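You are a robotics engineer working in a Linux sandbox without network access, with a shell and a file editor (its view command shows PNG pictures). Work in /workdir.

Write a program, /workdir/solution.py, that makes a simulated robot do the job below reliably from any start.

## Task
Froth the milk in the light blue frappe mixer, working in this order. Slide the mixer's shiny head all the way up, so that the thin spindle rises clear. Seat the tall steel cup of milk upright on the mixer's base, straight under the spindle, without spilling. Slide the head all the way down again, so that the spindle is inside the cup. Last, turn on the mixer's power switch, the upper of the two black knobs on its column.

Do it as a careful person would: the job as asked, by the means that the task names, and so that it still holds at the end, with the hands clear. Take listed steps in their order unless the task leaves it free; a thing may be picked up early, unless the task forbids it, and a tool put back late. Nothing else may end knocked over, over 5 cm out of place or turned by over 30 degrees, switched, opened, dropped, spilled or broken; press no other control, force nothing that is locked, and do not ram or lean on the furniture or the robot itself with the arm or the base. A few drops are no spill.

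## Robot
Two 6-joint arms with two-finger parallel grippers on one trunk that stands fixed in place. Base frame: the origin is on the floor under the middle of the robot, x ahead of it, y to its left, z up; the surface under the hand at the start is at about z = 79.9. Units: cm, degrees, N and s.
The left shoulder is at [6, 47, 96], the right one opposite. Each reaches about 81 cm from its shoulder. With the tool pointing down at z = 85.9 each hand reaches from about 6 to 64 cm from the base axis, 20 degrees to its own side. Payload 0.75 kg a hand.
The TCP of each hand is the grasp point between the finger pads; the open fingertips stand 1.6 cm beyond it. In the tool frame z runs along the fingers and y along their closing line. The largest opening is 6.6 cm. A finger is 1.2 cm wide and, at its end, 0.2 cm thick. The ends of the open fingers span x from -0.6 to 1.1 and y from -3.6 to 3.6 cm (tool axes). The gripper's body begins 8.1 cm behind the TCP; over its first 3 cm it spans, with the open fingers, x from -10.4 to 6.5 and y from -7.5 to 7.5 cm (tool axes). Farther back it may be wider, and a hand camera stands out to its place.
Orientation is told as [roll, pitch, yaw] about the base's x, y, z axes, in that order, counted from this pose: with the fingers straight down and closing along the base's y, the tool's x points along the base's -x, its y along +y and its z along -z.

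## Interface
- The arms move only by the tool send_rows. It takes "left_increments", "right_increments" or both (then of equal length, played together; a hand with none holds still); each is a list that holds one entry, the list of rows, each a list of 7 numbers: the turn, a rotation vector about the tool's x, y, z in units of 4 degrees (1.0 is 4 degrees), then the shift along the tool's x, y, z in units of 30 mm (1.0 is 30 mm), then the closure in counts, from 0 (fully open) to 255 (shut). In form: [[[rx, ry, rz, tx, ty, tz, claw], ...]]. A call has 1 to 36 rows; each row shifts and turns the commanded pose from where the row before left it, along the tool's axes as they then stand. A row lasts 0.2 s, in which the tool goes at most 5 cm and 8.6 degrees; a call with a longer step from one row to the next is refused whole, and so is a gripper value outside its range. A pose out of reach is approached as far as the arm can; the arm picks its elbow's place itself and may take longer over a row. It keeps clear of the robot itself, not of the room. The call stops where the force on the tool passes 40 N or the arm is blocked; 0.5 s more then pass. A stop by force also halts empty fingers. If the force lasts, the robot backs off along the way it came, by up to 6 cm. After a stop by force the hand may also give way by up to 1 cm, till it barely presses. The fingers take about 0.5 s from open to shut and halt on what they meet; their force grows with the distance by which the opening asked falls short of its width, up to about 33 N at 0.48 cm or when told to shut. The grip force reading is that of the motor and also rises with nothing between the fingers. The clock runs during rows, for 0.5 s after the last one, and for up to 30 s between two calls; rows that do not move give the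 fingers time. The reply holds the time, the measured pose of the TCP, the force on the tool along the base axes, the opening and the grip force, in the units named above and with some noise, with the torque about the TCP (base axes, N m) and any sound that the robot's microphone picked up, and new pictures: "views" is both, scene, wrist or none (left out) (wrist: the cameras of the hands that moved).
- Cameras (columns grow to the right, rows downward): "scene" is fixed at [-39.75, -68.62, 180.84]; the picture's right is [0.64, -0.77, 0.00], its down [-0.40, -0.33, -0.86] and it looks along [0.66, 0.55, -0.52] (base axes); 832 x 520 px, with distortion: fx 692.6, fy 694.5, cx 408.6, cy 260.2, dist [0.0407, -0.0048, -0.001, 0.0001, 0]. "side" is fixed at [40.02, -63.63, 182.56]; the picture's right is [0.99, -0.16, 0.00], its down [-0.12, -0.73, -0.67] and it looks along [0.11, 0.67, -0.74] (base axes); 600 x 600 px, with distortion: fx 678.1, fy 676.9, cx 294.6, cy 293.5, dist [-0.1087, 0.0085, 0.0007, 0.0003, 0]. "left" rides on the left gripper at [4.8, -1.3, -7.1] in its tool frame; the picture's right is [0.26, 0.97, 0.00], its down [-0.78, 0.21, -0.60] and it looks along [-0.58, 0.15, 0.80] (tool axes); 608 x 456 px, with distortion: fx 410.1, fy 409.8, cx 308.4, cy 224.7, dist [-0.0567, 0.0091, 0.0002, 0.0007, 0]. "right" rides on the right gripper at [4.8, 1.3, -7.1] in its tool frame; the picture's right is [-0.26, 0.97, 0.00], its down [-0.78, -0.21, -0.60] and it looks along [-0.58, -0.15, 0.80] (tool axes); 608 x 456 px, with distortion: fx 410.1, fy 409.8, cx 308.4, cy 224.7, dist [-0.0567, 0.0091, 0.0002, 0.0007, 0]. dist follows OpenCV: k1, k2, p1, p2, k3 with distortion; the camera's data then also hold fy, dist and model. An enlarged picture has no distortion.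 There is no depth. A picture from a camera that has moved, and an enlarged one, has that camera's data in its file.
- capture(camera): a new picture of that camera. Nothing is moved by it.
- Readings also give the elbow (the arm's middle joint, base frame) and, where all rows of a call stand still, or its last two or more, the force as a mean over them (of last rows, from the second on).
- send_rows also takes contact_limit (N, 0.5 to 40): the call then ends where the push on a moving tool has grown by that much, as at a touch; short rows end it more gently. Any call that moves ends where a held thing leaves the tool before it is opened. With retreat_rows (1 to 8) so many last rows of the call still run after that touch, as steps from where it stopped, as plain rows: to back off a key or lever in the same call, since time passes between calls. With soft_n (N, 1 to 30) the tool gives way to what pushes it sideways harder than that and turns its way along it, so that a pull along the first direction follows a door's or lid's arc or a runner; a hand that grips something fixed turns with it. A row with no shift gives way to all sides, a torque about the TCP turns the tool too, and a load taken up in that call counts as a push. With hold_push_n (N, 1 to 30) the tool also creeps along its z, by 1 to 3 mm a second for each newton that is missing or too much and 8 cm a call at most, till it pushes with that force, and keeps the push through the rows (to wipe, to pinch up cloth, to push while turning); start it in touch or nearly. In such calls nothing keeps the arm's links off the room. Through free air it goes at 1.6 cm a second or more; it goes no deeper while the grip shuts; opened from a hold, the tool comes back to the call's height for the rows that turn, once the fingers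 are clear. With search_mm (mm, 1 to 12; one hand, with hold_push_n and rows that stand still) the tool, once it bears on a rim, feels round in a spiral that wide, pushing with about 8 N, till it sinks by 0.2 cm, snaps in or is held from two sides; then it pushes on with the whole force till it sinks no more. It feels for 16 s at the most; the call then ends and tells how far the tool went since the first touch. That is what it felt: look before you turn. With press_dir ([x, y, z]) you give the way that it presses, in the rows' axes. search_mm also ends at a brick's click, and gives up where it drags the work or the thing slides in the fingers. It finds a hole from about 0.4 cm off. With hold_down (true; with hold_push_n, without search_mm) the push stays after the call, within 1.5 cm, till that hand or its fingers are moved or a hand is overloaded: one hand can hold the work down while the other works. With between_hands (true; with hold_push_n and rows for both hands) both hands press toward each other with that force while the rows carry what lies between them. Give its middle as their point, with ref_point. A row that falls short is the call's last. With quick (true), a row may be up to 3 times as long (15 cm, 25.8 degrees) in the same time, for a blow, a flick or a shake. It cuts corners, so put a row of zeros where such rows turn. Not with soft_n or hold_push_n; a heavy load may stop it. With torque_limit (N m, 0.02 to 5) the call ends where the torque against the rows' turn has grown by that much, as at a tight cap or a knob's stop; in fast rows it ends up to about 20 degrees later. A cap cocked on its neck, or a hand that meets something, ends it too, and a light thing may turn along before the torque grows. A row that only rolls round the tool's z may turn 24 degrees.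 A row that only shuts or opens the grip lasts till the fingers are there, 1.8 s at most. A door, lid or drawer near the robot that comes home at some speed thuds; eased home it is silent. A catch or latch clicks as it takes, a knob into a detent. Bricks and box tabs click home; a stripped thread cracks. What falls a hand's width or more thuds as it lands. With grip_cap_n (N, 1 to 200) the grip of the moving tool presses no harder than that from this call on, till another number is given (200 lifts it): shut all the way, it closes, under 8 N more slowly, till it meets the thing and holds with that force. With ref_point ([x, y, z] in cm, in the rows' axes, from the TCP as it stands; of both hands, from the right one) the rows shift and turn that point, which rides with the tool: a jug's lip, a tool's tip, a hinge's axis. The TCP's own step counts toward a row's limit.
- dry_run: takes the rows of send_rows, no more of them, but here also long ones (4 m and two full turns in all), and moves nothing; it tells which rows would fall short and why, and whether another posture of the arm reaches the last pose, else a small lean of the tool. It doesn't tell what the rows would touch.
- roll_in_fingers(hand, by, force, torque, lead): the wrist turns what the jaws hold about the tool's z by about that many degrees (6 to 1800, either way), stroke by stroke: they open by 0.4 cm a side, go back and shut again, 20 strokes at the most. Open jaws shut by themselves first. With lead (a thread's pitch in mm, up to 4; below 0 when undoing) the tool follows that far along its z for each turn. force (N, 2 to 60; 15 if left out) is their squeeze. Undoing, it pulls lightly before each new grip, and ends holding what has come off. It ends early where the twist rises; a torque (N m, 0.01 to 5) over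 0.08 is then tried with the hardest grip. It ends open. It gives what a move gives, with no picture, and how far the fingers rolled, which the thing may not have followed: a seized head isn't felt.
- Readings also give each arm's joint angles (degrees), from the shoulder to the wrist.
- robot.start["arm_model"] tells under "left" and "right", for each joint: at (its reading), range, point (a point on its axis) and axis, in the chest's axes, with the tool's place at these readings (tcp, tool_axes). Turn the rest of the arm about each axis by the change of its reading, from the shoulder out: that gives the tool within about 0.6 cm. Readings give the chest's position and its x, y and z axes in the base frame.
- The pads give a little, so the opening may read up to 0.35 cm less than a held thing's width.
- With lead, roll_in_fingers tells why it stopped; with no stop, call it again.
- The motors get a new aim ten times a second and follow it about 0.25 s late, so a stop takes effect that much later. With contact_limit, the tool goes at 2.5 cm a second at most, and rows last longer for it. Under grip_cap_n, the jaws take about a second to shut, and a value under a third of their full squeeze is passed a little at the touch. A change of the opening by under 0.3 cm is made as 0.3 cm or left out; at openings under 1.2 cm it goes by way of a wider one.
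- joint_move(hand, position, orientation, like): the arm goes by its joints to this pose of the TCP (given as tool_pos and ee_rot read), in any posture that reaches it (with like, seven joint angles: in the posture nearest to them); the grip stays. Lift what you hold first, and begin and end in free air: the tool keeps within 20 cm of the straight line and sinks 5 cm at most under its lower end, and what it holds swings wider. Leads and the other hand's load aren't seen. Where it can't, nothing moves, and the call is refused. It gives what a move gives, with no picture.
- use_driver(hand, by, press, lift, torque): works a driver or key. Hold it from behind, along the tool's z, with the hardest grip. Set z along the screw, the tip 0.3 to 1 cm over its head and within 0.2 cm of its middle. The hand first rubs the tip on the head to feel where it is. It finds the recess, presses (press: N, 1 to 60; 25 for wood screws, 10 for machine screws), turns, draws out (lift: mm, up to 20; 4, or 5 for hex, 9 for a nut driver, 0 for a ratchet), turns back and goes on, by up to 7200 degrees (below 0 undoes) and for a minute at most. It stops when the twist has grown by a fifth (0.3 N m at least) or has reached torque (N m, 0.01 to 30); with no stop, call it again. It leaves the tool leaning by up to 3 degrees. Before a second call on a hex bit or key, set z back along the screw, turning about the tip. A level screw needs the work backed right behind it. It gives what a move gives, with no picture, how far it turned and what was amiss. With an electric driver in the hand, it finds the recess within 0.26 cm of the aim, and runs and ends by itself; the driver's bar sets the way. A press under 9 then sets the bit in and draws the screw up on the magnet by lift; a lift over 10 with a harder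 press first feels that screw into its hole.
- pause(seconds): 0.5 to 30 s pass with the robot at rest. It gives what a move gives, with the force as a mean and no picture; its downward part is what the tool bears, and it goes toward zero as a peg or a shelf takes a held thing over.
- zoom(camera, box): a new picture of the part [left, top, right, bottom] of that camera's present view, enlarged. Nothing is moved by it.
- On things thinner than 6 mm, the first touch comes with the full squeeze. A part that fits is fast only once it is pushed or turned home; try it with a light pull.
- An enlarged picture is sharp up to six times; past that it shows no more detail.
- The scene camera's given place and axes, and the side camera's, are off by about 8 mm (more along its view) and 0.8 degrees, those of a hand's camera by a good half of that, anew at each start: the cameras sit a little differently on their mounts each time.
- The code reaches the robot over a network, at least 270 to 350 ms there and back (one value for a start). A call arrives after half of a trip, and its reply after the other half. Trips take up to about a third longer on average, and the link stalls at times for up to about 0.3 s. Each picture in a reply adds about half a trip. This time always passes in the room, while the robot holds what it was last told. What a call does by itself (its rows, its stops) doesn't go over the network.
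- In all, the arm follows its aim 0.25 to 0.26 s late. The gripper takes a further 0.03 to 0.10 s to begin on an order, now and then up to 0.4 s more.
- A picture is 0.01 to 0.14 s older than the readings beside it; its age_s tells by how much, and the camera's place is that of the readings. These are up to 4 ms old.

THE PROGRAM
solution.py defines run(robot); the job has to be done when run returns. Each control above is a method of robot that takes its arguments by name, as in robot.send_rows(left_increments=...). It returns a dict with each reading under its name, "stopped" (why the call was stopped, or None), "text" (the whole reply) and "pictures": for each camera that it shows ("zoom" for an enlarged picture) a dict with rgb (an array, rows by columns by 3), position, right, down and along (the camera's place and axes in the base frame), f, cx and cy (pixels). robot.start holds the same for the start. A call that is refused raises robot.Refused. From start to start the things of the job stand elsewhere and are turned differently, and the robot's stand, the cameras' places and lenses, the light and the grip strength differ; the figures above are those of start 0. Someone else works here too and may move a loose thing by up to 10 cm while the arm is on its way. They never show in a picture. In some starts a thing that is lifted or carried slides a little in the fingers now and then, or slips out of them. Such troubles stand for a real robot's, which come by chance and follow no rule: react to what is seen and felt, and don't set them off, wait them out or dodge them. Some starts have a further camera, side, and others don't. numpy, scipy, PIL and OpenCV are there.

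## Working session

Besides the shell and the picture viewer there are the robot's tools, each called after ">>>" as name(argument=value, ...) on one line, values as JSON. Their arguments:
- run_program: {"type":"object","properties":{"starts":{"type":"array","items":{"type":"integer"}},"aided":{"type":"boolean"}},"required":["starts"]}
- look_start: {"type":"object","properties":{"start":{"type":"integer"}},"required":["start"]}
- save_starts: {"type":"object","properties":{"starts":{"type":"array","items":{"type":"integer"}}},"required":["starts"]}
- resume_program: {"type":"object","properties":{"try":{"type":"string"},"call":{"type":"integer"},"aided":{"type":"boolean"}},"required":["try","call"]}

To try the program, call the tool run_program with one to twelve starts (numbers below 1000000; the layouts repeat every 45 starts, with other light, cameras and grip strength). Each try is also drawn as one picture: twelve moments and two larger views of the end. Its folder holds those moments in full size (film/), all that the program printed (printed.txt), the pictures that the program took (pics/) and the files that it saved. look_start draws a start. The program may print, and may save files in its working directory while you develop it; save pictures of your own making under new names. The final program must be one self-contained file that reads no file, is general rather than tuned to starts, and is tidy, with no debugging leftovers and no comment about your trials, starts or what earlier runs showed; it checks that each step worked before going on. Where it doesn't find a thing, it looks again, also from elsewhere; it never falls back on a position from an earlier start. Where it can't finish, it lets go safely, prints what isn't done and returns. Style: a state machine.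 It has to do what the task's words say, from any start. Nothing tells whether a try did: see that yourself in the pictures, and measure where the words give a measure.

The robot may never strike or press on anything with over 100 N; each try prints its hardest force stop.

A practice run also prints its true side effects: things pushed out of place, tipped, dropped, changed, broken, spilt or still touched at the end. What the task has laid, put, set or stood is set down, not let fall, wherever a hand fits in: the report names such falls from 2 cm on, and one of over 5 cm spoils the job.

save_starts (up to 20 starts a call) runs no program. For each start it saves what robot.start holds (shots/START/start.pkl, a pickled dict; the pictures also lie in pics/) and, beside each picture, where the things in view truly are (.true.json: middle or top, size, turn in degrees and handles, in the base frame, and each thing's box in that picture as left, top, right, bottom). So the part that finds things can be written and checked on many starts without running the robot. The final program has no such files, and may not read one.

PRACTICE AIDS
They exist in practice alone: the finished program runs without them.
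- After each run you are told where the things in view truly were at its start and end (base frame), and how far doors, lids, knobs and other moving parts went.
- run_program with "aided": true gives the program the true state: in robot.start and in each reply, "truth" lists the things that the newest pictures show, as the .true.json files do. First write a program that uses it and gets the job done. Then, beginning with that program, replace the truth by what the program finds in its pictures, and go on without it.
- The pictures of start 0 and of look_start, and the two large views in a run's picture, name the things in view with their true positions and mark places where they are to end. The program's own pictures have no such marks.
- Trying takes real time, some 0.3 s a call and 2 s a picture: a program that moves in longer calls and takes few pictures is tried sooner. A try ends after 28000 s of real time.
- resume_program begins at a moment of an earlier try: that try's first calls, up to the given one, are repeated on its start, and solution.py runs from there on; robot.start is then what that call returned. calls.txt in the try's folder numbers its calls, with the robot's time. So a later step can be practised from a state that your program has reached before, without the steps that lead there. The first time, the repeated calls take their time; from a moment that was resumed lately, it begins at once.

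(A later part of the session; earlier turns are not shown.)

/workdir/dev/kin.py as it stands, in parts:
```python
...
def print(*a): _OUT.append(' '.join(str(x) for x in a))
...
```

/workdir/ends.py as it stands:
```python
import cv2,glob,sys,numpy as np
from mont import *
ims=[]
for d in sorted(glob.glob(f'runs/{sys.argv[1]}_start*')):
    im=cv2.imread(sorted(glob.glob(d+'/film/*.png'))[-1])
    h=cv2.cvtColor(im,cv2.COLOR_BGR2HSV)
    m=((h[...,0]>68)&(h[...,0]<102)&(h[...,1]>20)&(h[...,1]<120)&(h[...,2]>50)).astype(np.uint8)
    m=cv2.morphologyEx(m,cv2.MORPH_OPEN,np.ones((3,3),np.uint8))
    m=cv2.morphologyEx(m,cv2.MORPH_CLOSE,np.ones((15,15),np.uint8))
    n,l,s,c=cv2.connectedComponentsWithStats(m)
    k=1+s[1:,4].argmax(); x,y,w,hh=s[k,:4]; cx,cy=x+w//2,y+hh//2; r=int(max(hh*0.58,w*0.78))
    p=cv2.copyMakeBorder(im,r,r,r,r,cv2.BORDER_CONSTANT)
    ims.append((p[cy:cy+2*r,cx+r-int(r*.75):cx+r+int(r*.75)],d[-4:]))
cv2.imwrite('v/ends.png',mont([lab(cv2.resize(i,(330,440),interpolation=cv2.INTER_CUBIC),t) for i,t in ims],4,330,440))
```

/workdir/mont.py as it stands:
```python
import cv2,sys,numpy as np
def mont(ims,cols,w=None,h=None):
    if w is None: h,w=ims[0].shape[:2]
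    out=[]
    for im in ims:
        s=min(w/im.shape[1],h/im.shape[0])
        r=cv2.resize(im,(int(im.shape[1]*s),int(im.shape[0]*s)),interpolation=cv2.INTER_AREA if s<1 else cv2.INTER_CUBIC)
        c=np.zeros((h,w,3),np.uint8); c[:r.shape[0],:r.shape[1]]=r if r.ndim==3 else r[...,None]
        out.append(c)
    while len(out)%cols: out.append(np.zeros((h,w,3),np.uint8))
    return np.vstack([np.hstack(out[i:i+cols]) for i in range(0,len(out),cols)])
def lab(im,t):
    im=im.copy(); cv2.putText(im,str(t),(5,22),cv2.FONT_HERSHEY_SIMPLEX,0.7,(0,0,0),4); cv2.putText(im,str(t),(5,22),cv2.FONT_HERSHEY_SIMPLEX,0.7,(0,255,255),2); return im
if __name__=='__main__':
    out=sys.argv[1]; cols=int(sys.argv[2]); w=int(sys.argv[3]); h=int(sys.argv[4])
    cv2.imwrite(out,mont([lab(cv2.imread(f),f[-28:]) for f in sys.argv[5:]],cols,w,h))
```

View /workdir/v/ends.png

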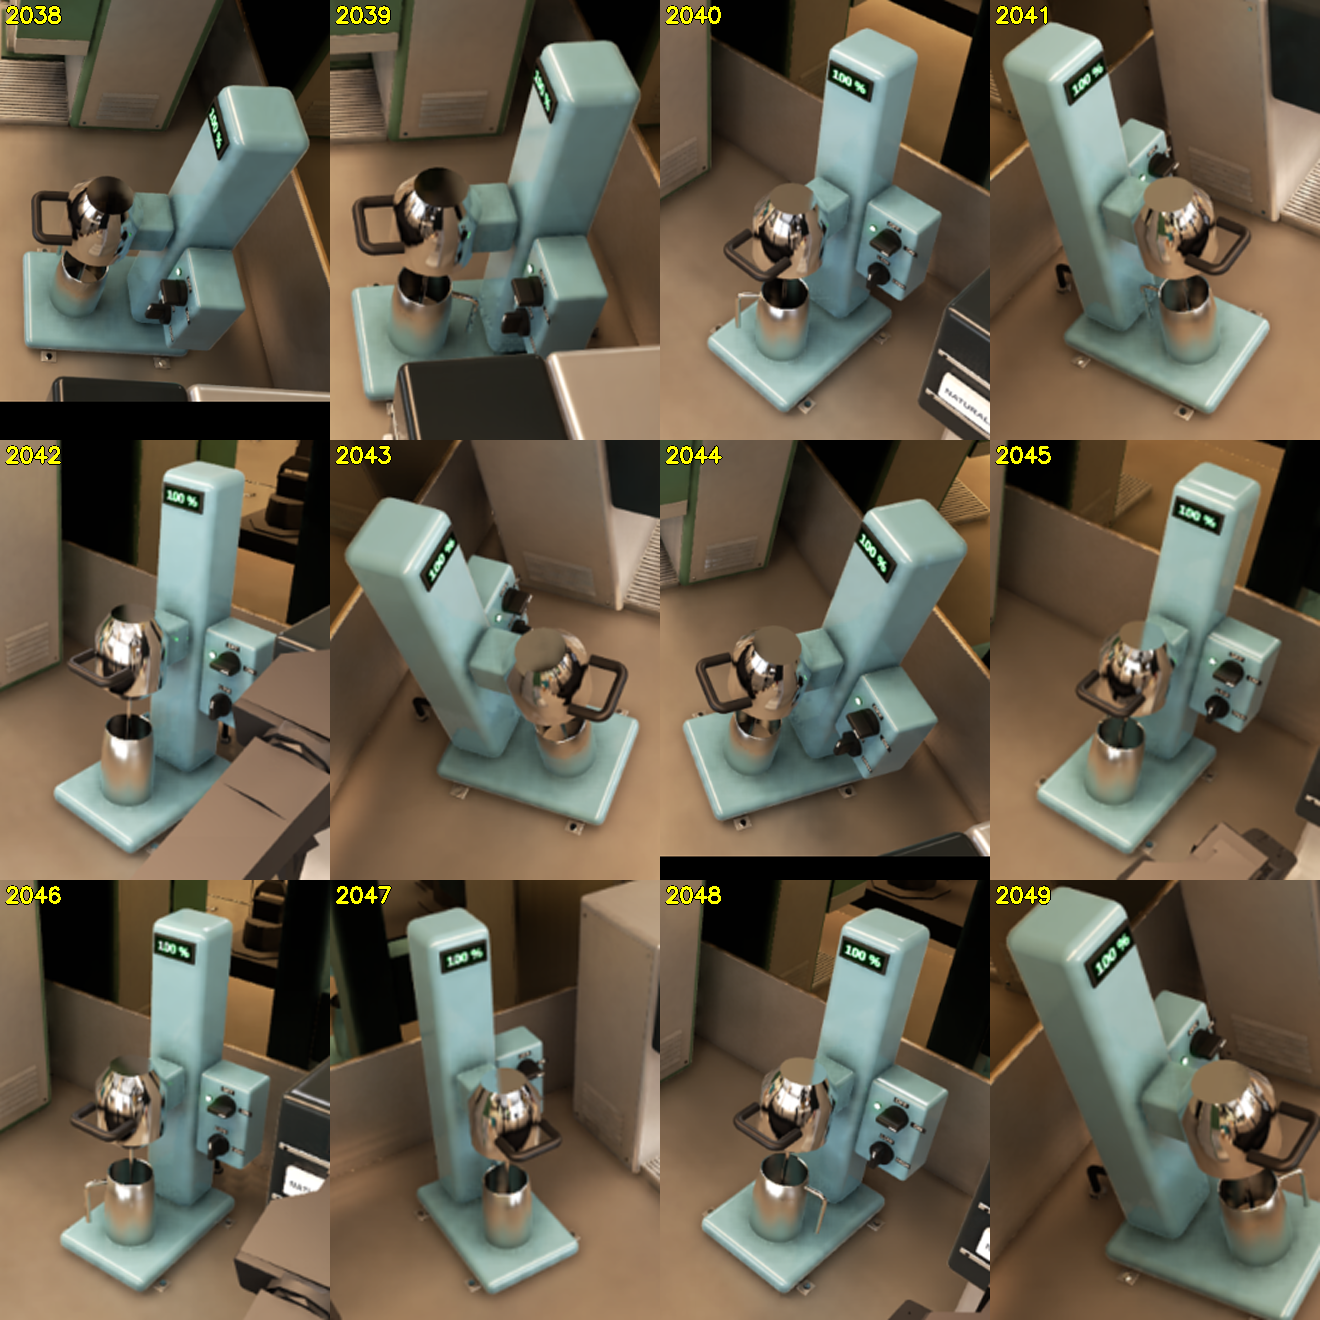

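>>> run_program(starts=[2050,2051,2052,2053,2054,2055,2056,2057,2058,2059,2060])

```text
start 2050: the program ran to its end; ended at 337 s after 137 calls; force stops 1, the hardest at 40 N; side effects: none; picture: runs/055_start2050/film.png
truly, at the start (base frame, cm): mixer head middle [64.1, 3.7, 106.1], slid to 12.0 (shut 0.0, open 12.0); tall mixer cup middle [40.8, 19.7, 85.0], turned -13.0 degrees; mixer cup stand top [63.1, 3.7, 82.2], turned -88.0 degrees; power switch of the frappe mixer middle [72.4, -5.4, 104.7], turned to 0.0 degrees (shut 0.0, open 90.0); juicer cover middle [49.3, 58.9, 116.7], turned to 0.0 degrees (shut 0.0, open 95.0); power switch of the orange juicer middle [49.1, 45.1, 131.2], turned to 90.0 degrees (shut 0.0, open 90.0); sparkling water key middle [54.5, -39.7, 113.7], slid to -0.0 (shut 0.0, open 0.4); juicer start key middle [49.4, 56.1, 131.2], slid to -0.0 (shut 0.0, open 0.4); still water key middle [54.1, -29.7, 113.7], slid to -0.0 (shut 0.0, open 0.4); right squeezing drum middle [59.5, 52.6, 118.2], turned to -0.0 degrees (shut 0.0, open 360.0); left squeezing drum middle [58.9, 66.6, 118.2], turned to -0.0 degrees (shut 0.0, open 360.0); power switch of the cream whipper middle [57.2, -70.1, 99.2], turned to 90.0 degrees (shut 0.0, open 90.0); peel drawer middle [55.2, 69.4, 87.7], slid to 0.0 (shut 0.0, open 11.0)
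truly, at the end (base frame, cm): mixer head middle [64.1, 3.7, 106.1], slid to 12.0 (shut 0.0, open 12.0); tall mixer cup middle [61.8, 4.3, 88.0], turned -22.0 degrees; mixer cup stand top [63.1, 3.7, 82.2], turned -88.0 degrees; power switch of the frappe mixer middle [72.4, -5.4, 104.7], turned to 89.6 degrees (shut 0.0, open 90.0); juicer cover middle [49.3, 58.9, 116.7], turned to 0.0 degrees (shut 0.0, open 95.0); power switch of the orange juicer middle [49.1, 45.1, 131.2], turned to 90.0 degrees (shut 0.0, open 90.0); sparkling water key middle [54.5, -39.7, 113.7], slid to -0.0 (shut 0.0, open 0.4); juicer start key middle [49.4, 56.1, 131.2], slid to -0.0 (shut 0.0, open 0.4); still water key middle [54.1, -29.7, 113.7], slid to -0.0 (shut 0.0, open 0.4); right squeezing drum middle [59.5, 52.6, 118.2], turned to -0.0 degrees (shut 0.0, open 360.0); left squeezing drum middle [58.9, 66.6, 118.2], turned to -0.0 degrees (shut 0.0, open 360.0); power switch of the cream whipper middle [57.2, -70.1, 99.2], turned to 90.0 degrees (shut 0.0, open 90.0); peel drawer middle [55.2, 69.4, 87.7], slid to 0.0 (shut 0.0, open 11.0)
truly, parts that move: mixer head slides from 0 (shut) to 120 (open) mm: 120 at the start, -0 to 120 on the way, 120 at the end; power switch of the frappe mixer turns from 0 (shut) to 90 (open) degrees: 0 at the start, 0 to 90 on the way, 89.6 at the end; juicer cover turns from 0 (shut) to 95 (open) degrees: 0 at the start, 0 to 0 on the way, 0 at the end; power switch of the orange juicer turns from 0 (shut) to 90 (open) degrees: 90 at the start, 90 to 90 on the way, 90 at the end; sparkling water key slides from 0 (shut) to 4 (open) mm: -0 at the start, -0 to -0 on the way, -0 at the end; juicer start key slides from 0 (shut) to 4 (open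) mm: -0 at the start, -0 to -0 on the way, -0 at the end; still water key slides from 0 (shut) to 4 (open) mm: -0 at the start, -0 to -0 on the way, -0 at the end; right squeezing drum turns from 0 (shut) to 360 (open) degrees: -0 at the start, -0 to -0 on the way, -0 at the end
Done: the cup is seated, the head is down and the power is on.

start 2051: the program ran to its end; ended at 358 s after 157 calls; force stops 1, the hardest at 40 N; side effects: none; picture: runs/055_start2051/film.png
truly, at the start (base frame, cm): mixer head middle [70.5, -14.5, 107.2], slid to 12.0 (shut 0.0, open 12.0); tall mixer cup middle [56.6, 7.9, 86.1], turned 161.0 degrees; mixer cup stand top [69.6, -14.6, 83.3], turned -84.0 degrees; power switch of the frappe mixer middle [79.3, -23.2, 105.8], turned to 0.0 degrees (shut 0.0, open 90.0); juicer cover middle [52.6, 39.7, 117.8], turned to 0.0 degrees (shut 0.0, open 95.0); juicer start key middle [52.9, 37.0, 132.3], slid to -0.0 (shut 0.0, open 0.4); left squeezing drum middle [61.8, 48.0, 119.3], turned to -0.0 degrees (shut 0.0, open 360.0); still water key middle [62.4, -48.5, 114.8], slid to -0.0 (shut 0.0, open 0.4); white-lidded ginseng canister middle [31.2, 68.0, 88.5], turned -84.0 degrees; sparkling water key middle [63.4, -58.4, 114.8], slid to -0.0 (shut 0.0, open 0.4); power switch of the orange juicer middle [53.2, 26.0, 132.3], turned to 90.0 degrees (shut 0.0, open 90.0); peel drawer middle [57.9, 50.6, 88.8], slid to 0.0 (shut 0.0, open 11.0); mixer rinse key middle [49.5, 81.4, 103.5], slid to -0.0 (shut 0.0, open 0.4)
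truly, at the end (base frame, cm): mixer head middle [70.5, -14.5, 107.2], slid to 12.0 (shut 0.0, open 12.0); tall mixer cup middle [71.0, -15.5, 89.1], turned 150.0 degrees; power switch of the frappe mixer middle [79.3, -23.2, 105.8], turned to 90.0 degrees (shut 0.0, open 90.0); juicer cover middle [52.6, 39.7, 117.8], turned to 0.0 degrees (shut 0.0, open 95.0); juicer start key middle [52.9, 37.0, 132.3], slid to -0.0 (shut 0.0, open 0.4); left squeezing drum middle [61.8, 48.0, 119.3], turned to -0.0 degrees (shut 0.0, open 360.0); still water key middle [62.4, -48.5, 114.8], slid to -0.0 (shut 0.0, open 0.4); white-lidded ginseng canister middle [31.2, 68.0, 88.5], turned -84.0 degrees; power switch of the orange juicer middle [53.2, 26.0, 132.3], turned to 90.0 degrees (shut 0.0, open 90.0); sparkling water key middle [63.4, -58.4, 114.8], slid to -0.0 (shut 0.0, open 0.4); peel drawer middle [57.9, 50.6, 88.8], slid to 0.0 (shut 0.0, open 11.0); mixer rinse key middle [49.5, 81.4, 103.5], slid to -0.0 (shut 0.0, open 0.4)
truly, parts that move: mixer head slides from 0 (shut) to 120 (open) mm: 120 at the start, -0 to 120 on the way, 120 at the end; power switch of the frappe mixer turns from 0 (shut) to 90 (open) degrees: 0 at the start, 0 to 90 on the way, 90 at the end; juicer cover turns from 0 (shut) to 95 (open) degrees: 0 at the start, 0 to 0 on the way, 0 at the end; juicer start key slides from 0 (shut) to 4 (open) mm: -0 at the start, -0 to -0 on the way, -0 at the end; left squeezing drum turns from 0 (shut) to 360 (open) degrees: -0 at the start, -0 to -0 on the way, -0 at the end; still water key slides from 0 (shut) to 4 (open) mm: -0 at the start, -0 to -0 on the way, -0 at the end; sparkling water key slides from 0 (shut) to 4 (open) mm: -0 at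 the start, -0 to -0 on the way, -0 at the end; power switch of the orange juicer turns from 0 (shut) to 90 (open) degrees: 90 at the start, 90 to 90 on the way, 90 at the end
Done: the cup is seated, the head is down and the power is on.

start 2052: the program ran to its end; ended at 310 s after 133 calls; force stops 1, the hardest at 40 N; side effects: none; picture: runs/055_start2052/film.png
truly, at the start (base frame, cm): mixer head middle [68.2, -4.6, 106.6], slid to 12.0 (shut 0.0, open 12.0); tall mixer cup middle [42.9, 19.8, 85.4], turned -50.0 degrees; mixer cup stand top [67.2, -4.5, 82.7], turned -96.0 degrees; power switch of the frappe mixer middle [74.9, -15.0, 105.2], turned to 0.0 degrees (shut 0.0, open 90.0); sparkling water key middle [51.9, -46.1, 114.2], slid to -0.0 (shut 0.0, open 0.4); still water key middle [53.0, -36.1, 114.2], slid to -0.0 (shut 0.0, open 0.4); juicer cover middle [62.1, 52.1, 117.2], turned to 0.0 degrees (shut 0.0, open 95.0); power switch of the orange juicer middle [59.8, 38.6, 131.7], turned to 90.0 degrees (shut 0.0, open 90.0); juicer start key middle [61.7, 49.4, 131.7], slid to -0.0 (shut 0.0, open 0.4); power switch of the cream whipper middle [49.8, -76.5, 99.7], turned to 90.0 degrees (shut 0.0, open 90.0); right squeezing drum middle [71.2, 44.3, 118.7], turned to -0.0 degrees (shut 0.0, open 360.0); left squeezing drum middle [72.8, 58.2, 118.7], turned to -0.0 degrees (shut 0.0, open 360.0)
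truly, at the end (base frame, cm): mixer head middle [68.2, -4.6, 106.6], slid to 12.0 (shut 0.0, open 12.0); tall mixer cup middle [67.9, -3.1, 88.4], turned -118.0 degrees; mixer cup stand top [67.2, -4.5, 82.7], turned -96.0 degrees; power switch of the frappe mixer middle [74.9, -15.0, 105.2], turned to 90.0 degrees (shut 0.0, open 90.0); sparkling water key middle [51.9, -46.1, 114.2], slid to -0.0 (shut 0.0, open 0.4); still water key middle [53.0, -36.1, 114.2], slid to -0.0 (shut 0.0, open 0.4); juicer cover middle [62.1, 52.1, 117.2], turned to 0.0 degrees (shut 0.0, open 95.0); power switch of the orange juicer middle [59.8, 38.6, 131.7], turned to 90.0 degrees (shut 0.0, open 90.0); juicer start key middle [61.7, 49.4, 131.7], slid to -0.0 (shut 0.0, open 0.4); power switch of the cream whipper middle [49.8, -76.5, 99.7], turned to 90.0 degrees (shut 0.0, open 90.0); right squeezing drum middle [71.2, 44.3, 118.7], turned to -0.0 degrees (shut 0.0, open 360.0); left squeezing drum middle [72.8, 58.2, 118.7], turned to -0.0 degrees (shut 0.0, open 360.0)
truly, parts that move: mixer head slides from 0 (shut) to 120 (open) mm: 120 at the start, -0 to 120 on the way, 120 at the end; power switch of the frappe mixer turns from 0 (shut) to 90 (open) degrees: 0 at the start, 0 to 90 on the way, 90 at the end; sparkling water key slides from 0 (shut) to 4 (open) mm: -0 at the start, -0 to -0 on the way, -0 at the end; still water key slides from 0 (shut) to 4 (open) mm: -0 at the start, -0 to -0 on the way, -0 at the end; juicer cover turns from 0 (shut) to 95 (open) degrees: 0 at the start, 0 to 0 on the way, 0 at the end; power switch of the orange juicer turns from 0 (shut) to 90 (open) degrees: 90 at the start, 90 to 90 on the way, 90 at the end; juicer start key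 slides from 0 (shut) to 4 (open) mm: -0 at the start, -0 to -0 on the way, -0 at the end; power switch of the cream whipper turns from 0 (shut) to 90 (open) degrees: 90 at the start, 90 to 90 on the way, 90 at the end
Done: the cup is seated, the head is down and the power is on.

start 2053: the program ran to its end; ended at 339 s after 156 calls; force stops 0; side effects: none; picture: runs/055_start2053/film.png
truly, at the start (base frame, cm): mixer head middle [64.5, -9.5, 106.6], slid to 12.0 (shut 0.0, open 12.0); tall mixer cup middle [53.9, 16.0, 85.5], turned -172.0 degrees; mixer cup stand top [63.5, -9.5, 82.7], turned -92.0 degrees; power switch of the frappe mixer middle [72.0, -19.3, 105.2], turned to 0.0 degrees (shut 0.0, open 90.0); sparkling water key middle [51.6, -52.1, 114.2], slid to -0.0 (shut 0.0, open 0.4); still water key middle [51.9, -42.1, 114.2], slid to -0.0 (shut 0.0, open 0.4); juicer cover middle [53.9, 46.6, 117.2], turned to 0.0 degrees (shut 0.0, open 95.0); juicer start key middle [53.8, 43.9, 131.7], slid to -0.0 (shut 0.0, open 0.4); power switch of the orange juicer middle [52.7, 32.9, 131.7], turned to 90.0 degrees (shut 0.0, open 90.0); left squeezing drum middle [64.1, 53.5, 118.7], turned to -0.0 degrees (shut 0.0, open 360.0); white-lidded ginseng canister middle [36.4, 77.5, 87.9], turned -92.0 degrees; peel drawer middle [60.6, 56.7, 88.2], slid to 0.0 (shut 0.0, open 11.0); power switch of the cream whipper middle [51.9, -82.6, 99.7], turned to 90.0 degrees (shut 0.0, open 90.0)
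truly, at the end (base frame, cm): mixer head middle [64.5, -9.5, 106.6], slid to 12.0 (shut 0.0, open 12.0); tall mixer cup middle [64.9, -10.2, 88.5], turned 143.0 degrees; mixer cup stand top [63.5, -9.5, 82.7], turned -92.0 degrees; power switch of the frappe mixer middle [72.0, -19.3, 105.2], turned to 90.0 degrees (shut 0.0, open 90.0); sparkling water key middle [51.6, -52.1, 114.2], slid to -0.0 (shut 0.0, open 0.4); still water key middle [51.9, -42.1, 114.2], slid to -0.0 (shut 0.0, open 0.4); juicer cover middle [53.9, 46.6, 117.2], turned to 0.0 degrees (shut 0.0, open 95.0); juicer start key middle [53.8, 43.9, 131.7], slid to -0.0 (shut 0.0, open 0.4); power switch of the orange juicer middle [52.7, 32.9, 131.7], turned to 90.0 degrees (shut 0.0, open 90.0); left squeezing drum middle [64.1, 53.5, 118.7], turned to -0.0 degrees (shut 0.0, open 360.0); white-lidded ginseng canister middle [36.4, 77.5, 87.9], turned -92.0 degrees; peel drawer middle [60.6, 56.7, 88.2], slid to 0.0 (shut 0.0, open 11.0); power switch of the cream whipper middle [51.9, -82.6, 99.7], turned to 90.0 degrees (shut 0.0, open 90.0)
truly, parts that move: mixer head slides from 0 (shut) to 120 (open) mm: 120 at the start, -0 to 120 on the way, 120 at the end; power switch of the frappe mixer turns from 0 (shut) to 90 (open) degrees: 0 at the start, 0 to 90 on the way, 90 at the end; sparkling water key slides from 0 (shut) to 4 (open) mm: -0 at the start, -0 to -0 on the way, -0 at the end; still water key slides from 0 (shut) to 4 (open) mm: -0 at the start, -0 to -0 on the way, -0 at the end; juicer cover turns from 0 (shut) to 95 (open) degrees: 0 at the start, 0 to 0 on the way, 0 at the end; juicer start key slides from 0 (shut) to 4 (open) mm: -0 at the start, -0 to -0 on the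 way, -0 at the end; power switch of the orange juicer turns from 0 (shut) to 90 (open) degrees: 90 at the start, 90 to 90 on the way, 90 at the end; left squeezing drum turns from 0 (shut) to 360 (open) degrees: -0 at the start, -0 to -0 on the way, -0 at the end
Done: the cup is seated, the head is down and the power is on.

start 2054: the program ran to its end; ended at 287 s after 132 calls; force stops 0; side effects: none; picture: runs/055_start2054/film.png
truly, at the start (base frame, cm): mixer head middle [60.8, -0.4, 107.0], slid to 12.0 (shut 0.0, open 12.0); tall mixer cup middle [41.1, 16.3, 85.9], turned -93.0 degrees; mixer cup stand top [59.8, -0.4, 83.1], turned -90.0 degrees; power switch of the frappe mixer middle [68.7, -9.8, 105.6], turned to 0.0 degrees (shut 0.0, open 90.0); juicer cover middle [47.9, 55.3, 117.6], turned to 0.0 degrees (shut 0.0, open 95.0); sparkling water key middle [49.6, -43.5, 114.6], slid to -0.0 (shut 0.0, open 0.4); still water key middle [49.6, -33.5, 114.6], slid to -0.0 (shut 0.0, open 0.4); power switch of the orange juicer middle [47.3, 41.5, 132.1], turned to 90.0 degrees (shut 0.0, open 90.0); juicer start key middle [47.9, 52.5, 132.1], slid to -0.0 (shut 0.0, open 0.4); right squeezing drum middle [58.0, 48.6, 119.1], turned to -0.0 degrees (shut 0.0, open 360.0); left squeezing drum middle [57.8, 62.6, 119.1], turned to -0.0 degrees (shut 0.0, open 360.0); soda gas valve middle [64.6, -54.4, 114.1], turned to 0.0 degrees (shut 0.0, open 180.0); power switch of the cream whipper middle [51.2, -74.0, 100.1], turned to 90.0 degrees (shut 0.0, open 90.0); peel drawer middle [54.2, 65.6, 88.6], slid to 0.0 (shut 0.0, open 11.0); cream well lid middle [59.6, -80.4, 121.6], turned to -0.0 degrees (shut 0.0, open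 88.0)
truly, at the end (base frame, cm): mixer head middle [60.8, -0.4, 107.0], slid to 12.0 (shut 0.0, open 12.0); tall mixer cup middle [60.7, 0.8, 88.9], turned -119.0 degrees; power switch of the frappe mixer middle [68.7, -9.8, 105.6], turned to 90.0 degrees (shut 0.0, open 90.0); sparkling water key middle [49.6, -43.5, 114.6], slid to -0.0 (shut 0.0, open 0.4); juicer cover middle [47.9, 55.3, 117.6], turned to 0.0 degrees (shut 0.0, open 95.0); still water key middle [49.6, -33.5, 114.6], slid to -0.0 (shut 0.0, open 0.4); power switch of the orange juicer middle [47.3, 41.5, 132.1], turned to 90.0 degrees (shut 0.0, open 90.0); juicer start key middle [47.9, 52.5, 132.1], slid to -0.0 (shut 0.0, open 0.4); right squeezing drum middle [58.0, 48.6, 119.1], turned to -0.0 degrees (shut 0.0, open 360.0); left squeezing drum middle [57.8, 62.6, 119.1], turned to -0.0 degrees (shut 0.0, open 360.0); soda gas valve middle [64.6, -54.4, 114.1], turned to 0.0 degrees (shut 0.0, open 180.0); power switch of the cream whipper middle [51.2, -74.0, 100.1], turned to 90.0 degrees (shut 0.0, open 90.0); peel drawer middle [54.2, 65.6, 88.6], slid to 0.0 (shut 0.0, open 11.0); cream well lid middle [59.6, -80.4, 121.6], turned to -0.0 degrees (shut 0.0, open 88.0)
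truly, parts that move: mixer head slides from 0 (shut) to 120 (open) mm: 120 at the start, -0 to 120 on the way, 120 at the end; power switch of the frappe mixer turns from 0 (shut) to 90 (open) degrees: 0 at the start, 0 to 90 on the way, 90 at the end; juicer cover turns from 0 (shut) to 95 (open) degrees: 0 at the start, 0 to 0 on the way, 0 at the end; sparkling water key slides from 0 (shut) to 4 (open) mm: -0 at the start, -0 to -0 on the way, -0 at the end; still water key slides from 0 (shut) to 4 (open) mm: -0 at the start, -0 to -0 on the way, -0 at the end; power switch of the orange juicer turns from 0 (shut) to 90 (open) degrees: 90 at the start, 90 to 90 on the way, 90 at the end; juicer start key slides from 0 (shut) to 4 (open) mm: -0 at the start, -0 to -0 on the way, -0 at the end; right squeezing drum turns from 0 (shut) to 360 (open) degrees: -0 at the start, -0 to -0 on the way, -0 at the end
Done: the cup is seated, the head is down and the power is on.

start 2055: the program ran to its end; ended at 326 s after 137 calls; force stops 0; side effects: none; picture: runs/055_start2055/film.png
truly, at the start (base frame, cm): mixer head middle [65.0, -15.9, 107.3], slid to 12.0 (shut 0.0, open 12.0); tall mixer cup middle [51.1, 11.3, 86.2], turned 36.0 degrees; power switch of the frappe mixer middle [73.1, -25.2, 105.9], turned to 0.0 degrees (shut 0.0, open 90.0); juicer cover middle [51.3, 39.5, 117.9], turned to 0.0 degrees (shut 0.0, open 95.0); still water key middle [54.3, -49.2, 114.9], slid to -0.0 (shut 0.0, open 0.4); sparkling water key middle [54.5, -59.2, 114.9], slid to -0.0 (shut 0.0, open 0.4); juicer start key middle [51.3, 36.8, 132.4], slid to -0.0 (shut 0.0, open 0.4); left squeezing drum middle [61.1, 47.0, 119.4], turned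 to -0.0 degrees (shut 0.0, open 360.0); power switch of the orange juicer middle [50.8, 25.8, 132.4], turned to 90.0 degrees (shut 0.0, open 90.0); right squeezing drum middle [61.4, 33.0, 119.4], turned to -0.0 degrees (shut 0.0, open 360.0); white-lidded ginseng canister middle [32.1, 69.4, 88.6], turned -89.0 degrees; peel drawer middle [57.4, 49.9, 88.9], slid to 0.0 (shut 0.0, open 11.0); mixer rinse key middle [51.3, 81.3, 103.6], slid to -0.0 (shut 0.0, open 0.4)
truly, at the end (base frame, cm): mixer head middle [65.0, -15.9, 107.3], slid to 12.0 (shut 0.0, open 12.0); tall mixer cup middle [62.7, -15.3, 89.2], turned -25.0 degrees; power switch of the frappe mixer middle [73.1, -25.2, 105.9], turned to 90.0 degrees (shut 0.0, open 90.0); juicer cover middle [51.3, 39.5, 117.9], turned to 0.0 degrees (shut 0.0, open 95.0); still water key middle [54.3, -49.2, 114.9], slid to -0.0 (shut 0.0, open 0.4); sparkling water key middle [54.5, -59.2, 114.9], slid to -0.0 (shut 0.0, open 0.4); juicer start key middle [51.3, 36.8, 132.4], slid to -0.0 (shut 0.0, open 0.4); left squeezing drum middle [61.1, 47.0, 119.4], turned to -0.0 degrees (shut 0.0, open 360.0); power switch of the orange juicer middle [50.8, 25.8, 132.4], turned to 90.0 degrees (shut 0.0, open 90.0); right squeezing drum middle [61.4, 33.0, 119.4], turned to -0.0 degrees (shut 0.0, open 360.0); white-lidded ginseng canister middle [32.1, 69.4, 88.6], turned -89.0 degrees; peel drawer middle [57.4, 49.9, 88.9], slid to 0.0 (shut 0.0, open 11.0); mixer rinse key middle [51.3, 81.3, 103.6], slid to -0.0 (shut 0.0, open 0.4)
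truly, parts that move: mixer head slides from 0 (shut) to 120 (open) mm: 120 at the start, -0 to 120 on the way, 120 at the end; power switch of the frappe mixer turns from 0 (shut) to 90 (open) degrees: 0 at the start, 0 to 90 on the way, 90 at the end; juicer cover turns from 0 (shut) to 95 (open) degrees: 0 at the start, 0 to 0 on the way, 0 at the end; still water key slides from 0 (shut) to 4 (open) mm: -0 at the start, -0 to -0 on the way, -0 at the end; sparkling water key slides from 0 (shut) to 4 (open) mm: -0 at the start, -0 to -0 on the way, -0 at the end; juicer start key slides from 0 (shut) to 4 (open) mm: -0 at the start, -0 to -0 on the way, -0 at the end; left squeezing drum turns from 0 (shut) to 360 (open) degrees: -0 at the start, -0 to -0 on the way, -0 at the end; power switch of the orange juicer turns from 0 (shut) to 90 (open) degrees: 90 at the start, 90 to 90 on the way, 90 at the end
Done: the cup is seated, the head is down and the power is on.

start 2056: the program ran to its end; ended at 257 s after 109 calls; force stops 0; side effects: none; picture: runs/055_start2056/film.png
truly, at the start (base frame, cm): mixer head middle [69.0, -13.1, 106.5], slid to 12.0 (shut 0.0, open 12.0); tall mixer cup middle [44.9, 8.3, 85.4], turned 178.0 degrees; mixer cup stand top [68.0, -13.2, 82.6], turned -85.0 degrees; power switch of the frappe mixer middle [77.6, -21.9, 105.1], turned to 0.0 degrees (shut 0.0, open 90.0); juicer cover middle [52.0, 41.4, 117.1], turned to 0.0 degrees (shut 0.0, open 95.0); juicer start key middle [52.2, 38.7, 131.6], slid to -0.0 (shut 0.0, open 0.4); still water key middle [60.3, -46.9, 114.1], slid to -0.0 (shut 0.0, open 0.4); left squeezing drum middle [61.4, 49.5, 118.6], turned to -0.0 degrees (shut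 0.0, open 360.0); sparkling water key middle [61.1, -56.9, 114.1], slid to -0.0 (shut 0.0, open 0.4); power switch of the orange juicer middle [52.4, 27.7, 131.6], turned to 90.0 degrees (shut 0.0, open 90.0); right squeezing drum middle [62.5, 35.5, 118.6], turned to -0.0 degrees (shut 0.0, open 360.0); white-lidded ginseng canister middle [31.1, 70.1, 87.8], turned -85.0 degrees; peel drawer middle [57.5, 52.2, 88.1], slid to 0.0 (shut 0.0, open 11.0); mixer rinse key middle [49.6, 83.1, 102.8], slid to -0.0 (shut 0.0, open 0.4)
truly, at the end (base frame, cm): mixer head middle [69.0, -13.1, 106.5], slid to 12.0 (shut 0.0, open 12.0); tall mixer cup middle [69.7, -13.7, 88.4], turned 170.0 degrees; mixer cup stand top [68.0, -13.2, 82.6], turned -85.0 degrees; power switch of the frappe mixer middle [77.6, -21.9, 105.1], turned to 90.0 degrees (shut 0.0, open 90.0); juicer cover middle [52.0, 41.4, 117.1], turned to 0.0 degrees (shut 0.0, open 95.0); juicer start key middle [52.2, 38.7, 131.6], slid to -0.0 (shut 0.0, open 0.4); still water key middle [60.3, -46.9, 114.1], slid to -0.0 (shut 0.0, open 0.4); left squeezing drum middle [61.4, 49.5, 118.6], turned to -0.0 degrees (shut 0.0, open 360.0); sparkling water key middle [61.1, -56.9, 114.1], slid to -0.0 (shut 0.0, open 0.4); power switch of the orange juicer middle [52.4, 27.7, 131.6], turned to 90.0 degrees (shut 0.0, open 90.0); right squeezing drum middle [62.5, 35.5, 118.6], turned to -0.0 degrees (shut 0.0, open 360.0); white-lidded ginseng canister middle [31.1, 70.1, 87.8], turned -85.0 degrees; peel drawer middle [57.5, 52.2, 88.1], slid to 0.0 (shut 0.0, open 11.0); mixer rinse key middle [49.6, 83.1, 102.8], slid to -0.0 (shut 0.0, open 0.4)
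truly, parts that move: mixer head slides from 0 (shut) to 120 (open) mm: 120 at the start, -0 to 120 on the way, 120 at the end; power switch of the frappe mixer turns from 0 (shut) to 90 (open) degrees: 0 at the start, 0 to 90 on the way, 90 at the end; juicer cover turns from 0 (shut) to 95 (open) degrees: 0 at the start, 0 to 0 on the way, 0 at the end; juicer start key slides from 0 (shut) to 4 (open) mm: -0 at the start, -0 to -0 on the way, -0 at the end; still water key slides from 0 (shut) to 4 (open) mm: -0 at the start, -0 to -0 on the way, -0 at the end; left squeezing drum turns from 0 (shut) to 360 (open) degrees: -0 at the start, -0 to -0 on the way, -0 at the end; sparkling water key slides from 0 (shut) to 4 (open) mm: -0 at the start, -0 to -0 on the way, -0 at the end; power switch of the orange juicer turns from 0 (shut) to 90 (open) degrees: 90 at the start, 90 to 90 on the way, 90 at the end
Done: the cup is seated, the head is down and the power is on.

start 2057: the program ran to its end; ended at 338 s after 144 calls; force stops 0; side effects: none; picture: runs/055_start2057/film.png
truly, at the start (base frame, cm): mixer head middle [64.9, -11.7, 107.0], slid to 12.0 (shut 0.0, open 12.0); tall mixer cup middle [56.1, 20.8, 85.9], turned 110.0 degrees; mixer cup stand top [63.9, -11.6, 83.1], turned -92.0 degrees; power switch of the frappe mixer middle [72.4, -21.5, 105.6], turned to 0.0 degrees (shut 0.0, open 90.0); still water key middle [52.2, -44.2, 114.6], slid to -0.0 (shut 0.0, open 0.4); sparkling water key middle [51.8, -54.2, 114.6], slid to -0.0 (shut 0.0, open 0.4); juicer cover middle [54.5, 44.5, 117.6], turned to 0.0 degrees (shut 0.0, open 95.0); juicer start key middle [54.4, 41.7, 132.1], slid to -0.0 (shut 0.0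, open 0.4); power switch of the orange juicer middle [53.3, 30.8, 132.1], turned to 90.0 degrees (shut 0.0, open 90.0); white-lidded ginseng canister middle [37.1, 75.4, 88.3], turned -92.0 degrees; peel drawer middle [61.3, 54.5, 88.6], slid to 0.0 (shut 0.0, open 11.0)
truly, at the end (base frame, cm): mixer head middle [64.9, -11.7, 107.0], slid to 12.0 (shut 0.0, open 12.0); tall mixer cup middle [63.5, -13.2, 88.9], turned 79.0 degrees; power switch of the frappe mixer middle [72.4, -21.5, 105.6], turned to 90.0 degrees (shut 0.0, open 90.0); still water key middle [52.2, -44.2, 114.6], slid to -0.0 (shut 0.0, open 0.4); sparkling water key middle [51.8, -54.2, 114.6], slid to -0.0 (shut 0.0, open 0.4); juicer cover middle [54.5, 44.5, 117.6], turned to 0.0 degrees (shut 0.0, open 95.0); juicer start key middle [54.4, 41.7, 132.1], slid to -0.0 (shut 0.0, open 0.4); power switch of the orange juicer middle [53.3, 30.8, 132.1], turned to 90.0 degrees (shut 0.0, open 90.0); peel drawer middle [61.3, 54.5, 88.6], slid to 0.0 (shut 0.0, open 11.0)
truly, parts that move: mixer head slides from 0 (shut) to 120 (open) mm: 120 at the start, -0 to 120 on the way, 120 at the end; power switch of the frappe mixer turns from 0 (shut) to 90 (open) degrees: 0 at the start, 0 to 90 on the way, 90 at the end; still water key slides from 0 (shut) to 4 (open) mm: -0 at the start, -0 to -0 on the way, -0 at the end; sparkling water key slides from 0 (shut) to 4 (open) mm: -0 at the start, -0 to -0 on the way, -0 at the end; juicer cover turns from 0 (shut) to 95 (open) degrees: 0 at the start, 0 to 0 on the way, 0 at the end; juicer start key slides from 0 (shut) to 4 (open) mm: -0 at the start, -0 to -0 on the way, -0 at the end; power switch of the orange juicer turns from 0 (shut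) to 90 (open) degrees: 90 at the start, 90 to 90 on the way, 90 at the end; peel drawer slides from 0 (shut) to 110 (open) mm: 0 at the start, 0 to 0 on the way, 0 at the end
Done: the cup is seated, the head is down and the power is on.

start 2058: the program ran to its end; ended at 236 s after 105 calls; force stops 0; side effects: none; picture: runs/055_start2058/film.png
truly, at the start (base frame, cm): mixer head middle [66.9, 35.7, 107.0], slid to 12.0 (shut 0.0, open 12.0); tall mixer cup middle [57.0, 52.5, 85.9], turned 74.0 degrees; mixer cup stand top [65.9, 35.6, 83.1], turned -84.0 degrees; power switch of the frappe mixer middle [75.7, 27.1, 105.6], turned to 0.0 degrees (shut 0.0, open 90.0); cream key middle [66.4, -51.3, 108.6], slid to -0.0 (shut 0.0, open 0.4); power switch of the orange juicer middle [49.4, 76.2, 132.1], turned to 90.0 degrees (shut 0.0, open 90.0); power switch of the cream whipper middle [64.4, -38.4, 100.1], turned to 90.0 degrees (shut 0.0, open 90.0); ham and cheese sandwich middle [45.4, -67.0, 81.7]; cream well lid middle [73.4, -44.0, 121.6], turned to -0.0 degrees (shut 0.0, open 88.0)
truly, at the end (base frame, cm): mixer head middle [66.9, 35.7, 107.0], slid to 12.0 (shut 0.0, open 12.0); tall mixer cup middle [65.5, 34.1, 88.9], turned 72.0 degrees; mixer cup stand top [65.9, 35.6, 83.1], turned -84.0 degrees; power switch of the frappe mixer middle [75.7, 27.1, 105.6], turned to 90.0 degrees (shut 0.0, open 90.0); cream key middle [66.4, -51.3, 108.6], slid to -0.0 (shut 0.0, open 0.4); power switch of the orange juicer middle [49.4, 76.2, 132.1], turned to 90.0 degrees (shut 0.0, open 90.0); power switch of the cream whipper middle [64.4, -38.4, 100.1], turned to 90.0 degrees (shut 0.0, open 90.0); ham and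 cheese sandwich middle [45.4, -67.0, 81.7]; cream well lid middle [73.4, -44.0, 121.6], turned to -0.0 degrees (shut 0.0, open 88.0)
truly, parts that move: mixer head slides from 0 (shut) to 120 (open) mm: 120 at the start, -0 to 120 on the way, 120 at the end; power switch of the frappe mixer turns from 0 (shut) to 90 (open) degrees: 0 at the start, 0 to 90 on the way, 90 at the end; cream key slides from 0 (shut) to 4 (open) mm: -0 at the start, -0 to -0 on the way, -0 at the end; power switch of the orange juicer turns from 0 (shut) to 90 (open) degrees: 90 at the start, 90 to 90 on the way, 90 at the end; power switch of the cream whipper turns from 0 (shut) to 90 (open) degrees: 90 at the start, 90 to 90 on the way, 90 at the end; cream well lid turns from 0 (shut) to 88 (open) degrees: -0 at the start, -0 to -0 on the way, -0 at the end; mixer spindle turns from 0 (shut) to 360 (open) degrees: 0 at the start, 0 to 21867.4 on the way, 21867.4 at the end; still water key slides from 0 (shut) to 4 (open) mm: -0 at the start, -0 to -0 on the way, -0 at the end
Done: the cup is seated, the head is down and the power is on.

start 2059: the program ran to its end; ended at 320 s after 138 calls; force stops 0; side effects: none; picture: runs/055_start2059/film.png
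truly, at the start (base frame, cm): mixer head middle [66.3, -11.1, 107.7], slid to 12.0 (shut 0.0, open 12.0); tall mixer cup middle [43.3, 24.0, 86.6], turned -69.0 degrees; mixer cup stand top [65.3, -11.1, 83.9], turned -87.0 degrees; power switch of the frappe mixer middle [74.7, -20.1, 106.4], turned to 0.0 degrees (shut 0.0, open 90.0); juicer cover middle [50.7, 43.9, 118.3], turned to 0.0 degrees (shut 0.0, open 95.0); still water key middle [56.7, -44.7, 115.4], slid to -0.0 (shut 0.0, open 0.4); juicer start key middle [50.8, 41.1, 132.9], slid to -0.0 (shut 0.0, open 0.4); sparkling water key middle [57.3, -54.7, 115.4], slid to -0.0 (shut 0.0, open 0.4); left squeezing drum middle [60.2, 51.7, 119.9], turned to -0.0 degrees (shut 0.0, open 360.0); power switch of the orange juicer middle [50.7, 30.1, 132.9], turned to 90.0 degrees (shut 0.0, open 90.0); right squeezing drum middle [61.0, 37.7, 119.9], turned to -0.0 degrees (shut 0.0, open 360.0); white-lidded ginseng canister middle [30.5, 73.0, 89.1], turned -87.0 degrees; peel drawer middle [56.5, 54.5, 89.3], slid to 0.0 (shut 0.0, open 11.0); mixer rinse key middle [49.3, 85.6, 104.1], slid to -0.0 (shut 0.0, open 0.4)
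truly, at the end (base frame, cm): mixer head middle [66.3, -11.1, 107.7], slid to 12.0 (shut 0.0, open 12.0); tall mixer cup middle [66.8, -10.2, 89.6], turned -141.0 degrees; mixer cup stand top [65.3, -11.1, 83.9], turned -87.0 degrees; power switch of the frappe mixer middle [74.7, -20.1, 106.4], turned to 90.0 degrees (shut 0.0, open 90.0); juicer cover middle [50.7, 43.9, 118.3], turned to 0.0 degrees (shut 0.0, open 95.0); still water key middle [56.7, -44.7, 115.4], slid to -0.0 (shut 0.0, open 0.4); juicer start key middle [50.8, 41.1, 132.9], slid to -0.0 (shut 0.0, open 0.4); sparkling water key middle [57.3, -54.7, 115.4], slid to -0.0 (shut 0.0, open 0.4); left squeezing drum middle [60.2, 51.7, 119.9], turned to -0.0 degrees (shut 0.0, open 360.0); power switch of the orange juicer middle [50.7, 30.1, 132.9], turned to 90.0 degrees (shut 0.0, open 90.0); right squeezing drum middle [61.0, 37.7, 119.9], turned to -0.0 degrees (shut 0.0, open 360.0); white-lidded ginseng canister middle [30.5, 73.0, 89.1], turned -87.0 degrees; peel drawer middle [56.5, 54.5, 89.3], slid to 0.0 (shut 0.0, open 11.0); mixer rinse key middle [49.3, 85.6, 104.1], slid to -0.0 (shut 0.0, open 0.4)
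truly, parts that move: mixer head slides from 0 (shut) to 120 (open) mm: 120 at the start, -0 to 120 on the way, 120 at the end; power switch of the frappe mixer turns from 0 (shut) to 90 (open) degrees: 0 at the start, 0 to 90 on the way, 90 at the end; juicer cover turns from 0 (shut) to 95 (open) degrees: 0 at the start, 0 to 0 on the way, 0 at the end; still water key slides from 0 (shut) to 4 (open) mm: -0 at the start, -0 to -0 on the way, -0 at the end; juicer start key slides from 0 (shut) to 4 (open) mm: -0 at the start, -0 to -0 on the way, -0 at the end; sparkling water key slides from 0 (shut) to 4 (open) mm: -0 at the start, -0 to -0 on the way, -0 at the end; left squeezing drum turns from 0 (shut) to 360 (open) degrees: -0 at the start, -0 to -0 on the way, -0 at the end; power switch of the orange juicer turns from 0 (shut) to 90 (open) degrees: 90 at the start, 90 to 90 on the way, 90 at the end
Done: the cup is seated, the head is down and the power is on.

start 2060: the program ran to its end; ended at 493 s after 239 calls; force stops 0; side effects: none; picture: runs/055_start2060/film.png
truly, at the start (base frame, cm): mixer head middle [63.8, -9.8, 107.2], slid to 12.0 (shut 0.0, open 12.0); tall mixer cup middle [61.9, 14.1, 86.0], turned -29.0 degrees; mixer cup stand top [62.8, -9.8, 83.3], turned -93.0 degrees; power switch of the frappe mixer middle [71.2, -19.7, 105.8], turned to 0.0 degrees (shut 0.0, open 90.0); sparkling water key middle [50.4, -52.3, 114.8], slid to -0.0 (shut 0.0, open 0.4); still water key middle [50.8, -42.3, 114.8], slid to -0.0 (shut 0.0, open 0.4); juicer cover middle [53.9, 46.4, 117.7], turned to 0.0 degrees (shut 0.0, open 95.0); juicer start key middle [53.7, 43.7, 132.3], slid to -0.0 (shut 0.0, open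 0.4); power switch of the orange juicer middle [52.5, 32.7, 132.3], turned to 90.0 degrees (shut 0.0, open 90.0); right squeezing drum middle [63.5, 39.2, 119.3], turned to -0.0 degrees (shut 0.0, open 360.0); left squeezing drum middle [64.2, 53.2, 119.3], turned to -0.0 degrees (shut 0.0, open 360.0); white-lidded ginseng canister middle [36.8, 77.5, 88.5], turned -93.0 degrees; peel drawer middle [60.7, 56.4, 88.8], slid to 0.0 (shut 0.0, open 11.0); power switch of the cream whipper middle [50.3, -82.8, 100.3], turned to 90.0 degrees (shut 0.0, open 90.0)
truly, at the end (base frame, cm): mixer head middle [63.8, -9.8, 107.2], slid to 12.0 (shut 0.0, open 12.0); tall mixer cup middle [64.2, -10.5, 89.0], turned 154.0 degrees; mixer cup stand top [62.8, -9.8, 83.3], turned -93.0 degrees; power switch of the frappe mixer middle [71.2, -19.7, 105.8], turned to 90.0 degrees (shut 0.0, open 90.0); sparkling water key middle [50.4, -52.3, 114.8], slid to -0.0 (shut 0.0, open 0.4); still water key middle [50.8, -42.3, 114.8], slid to -0.0 (shut 0.0, open 0.4); juicer cover middle [53.9, 46.4, 117.7], turned to 0.0 degrees (shut 0.0, open 95.0); juicer start key middle [53.7, 43.7, 132.3], slid to -0.0 (shut 0.0, open 0.4); power switch of the orange juicer middle [52.5, 32.7, 132.3], turned to 90.0 degrees (shut 0.0, open 90.0); right squeezing drum middle [63.5, 39.2, 119.3], turned to -0.0 degrees (shut 0.0, open 360.0); left squeezing drum middle [64.2, 53.2, 119.3], turned to -0.0 degrees (shut 0.0, open 360.0); white-lidded ginseng canister middle [36.8, 77.5, 88.5], turned -93.0 degrees; peel drawer middle [60.7, 56.4, 88.8], slid to 0.0 (shut 0.0, open 11.0); power switch of the cream whipper middle [50.3, -82.8, 100.3], turned to 90.0 degrees (shut 0.0, open 90.0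)
truly, parts that move: mixer head slides from 0 (shut) to 120 (open) mm: 120 at the start, -0 to 120 on the way, 120 at the end; power switch of the frappe mixer turns from 0 (shut) to 90 (open) degrees: 0 at the start, 0 to 90 on the way, 90 at the end; sparkling water key slides from 0 (shut) to 4 (open) mm: -0 at the start, -0 to -0 on the way, -0 at the end; still water key slides from 0 (shut) to 4 (open) mm: -0 at the start, -0 to -0 on the way, -0 at the end; juicer cover turns from 0 (shut) to 95 (open) degrees: 0 at the start, 0 to 0 on the way, 0 at the end; juicer start key slides from 0 (shut) to 4 (open) mm: -0 at the start, -0 to -0 on the way, -0 at the end; power switch of the orange juicer turns from 0 (shut) to 90 (open) degrees: 90 at the start, 90 to 90 on the way, 90 at the end; right squeezing drum turns from 0 (shut) to 360 (open) degrees: -0 at the start, -0 to -0 on the way, -0 at the end
Done: the cup is seated, the head is down and the power is on.
```

```bash
cd /workdir && python3 - <<'E'
import numpy as np
d={2050:([61.8,4.3,88.0],-22,[63.1,3.7,82.2]),2051:([71.0,-15.5,89.1],150,[69.6,-14.6,83.3]),2052:([67.9,-3.1,88.4],-118,[67.2,-4.5,82.7]),
2053:([64.9,-10.2,88.5],143,[63.5,-9.5,82.7]),2054:([60.7,.8,88.9],-119,[59.8,-.4,83.1]),2055:([62.7,-15.3,89.2],-25,[64.0,-15.9,83.4]),
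2056:([69.7,-13.7,88.4],170,[68,-13.2,82.6]),2057:([63.5,-13.2,88.9],79,[63.9,-11.6,83.1]),2058:([65.5,34.1,88.9],72,[65.9,35.6,83.1]),
2059:([66.8,-10.2,89.6],-141,[65.3,-11.1,83.9]),2060:([64.2,-10.5,89.0],154,[62.8,-9.8,83.3])}
for k,(m,t,s) in d.items():
    a=np.array(m[:2])+1.65*np.array([np.cos(np.radians(t)),np.sin(np.radians(t))])-s[:2]
    print(k,a.round(2),round(np.hypot(*a),2),'z',round(m[2]-s[2],1))
E
python3 ends.py 055; ls runs/055_start2060/pics/*.png | xargs -n1 basename | tr '\n' ' '
```

```text
2050 [ 0.23 -0.02] 0.23 z 5.8
2051 [-0.03 -0.08] 0.08 z 5.8
2052 [-0.07 -0.06] 0.09 z 5.7
2053 [0.08 0.29] 0.3 z 5.8
2054 [ 0.1  -0.24] 0.26 z 5.8
2055 [ 0.2 -0.1] 0.22 z 5.8
2056 [ 0.08 -0.21] 0.23 z 5.8
2057 [-0.09  0.02] 0.09 z 5.8
2058 [0.11 0.07] 0.13 z 5.8
2059 [ 0.22 -0.14] 0.26 z 5.7
2060 [-0.08  0.02] 0.09 z 5.7
000_left.png 000_right.png 000_scene.png 000_side.png 001_left.png 002_right.png 003_scene.png 004_side.png 006_right.png 009_right.png 011_right.png 014_right.png 041_right.png 042_zoom.png 043_zoom.png 047_left.png 050_left.png 052_left.png 055_left.png 057_left.png 064_left.png 068_left.png 070_left.png 073_left.png 082_left.png 086_right.png 091_right.png 095_right.png 098_right.png 101_right.png 111_left.png 118_left.png 121_left.png 123_left.png 132_left.png 137_left.png 141_left.png 143_left.png 145_left.png 147_left.png 157_right.png 161_right.png 165_right.png 172_right.png 179_right.png 184_right.png 187_right.png 189_right.png 191_right.png 199_right.png 204_right.png 207_right.png 209_right.png 211_right.png 213_right.png 215_right.png 223_right.png 235_right.png 256_right.png 258_right.png 260_right.png 278_right.png 
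```

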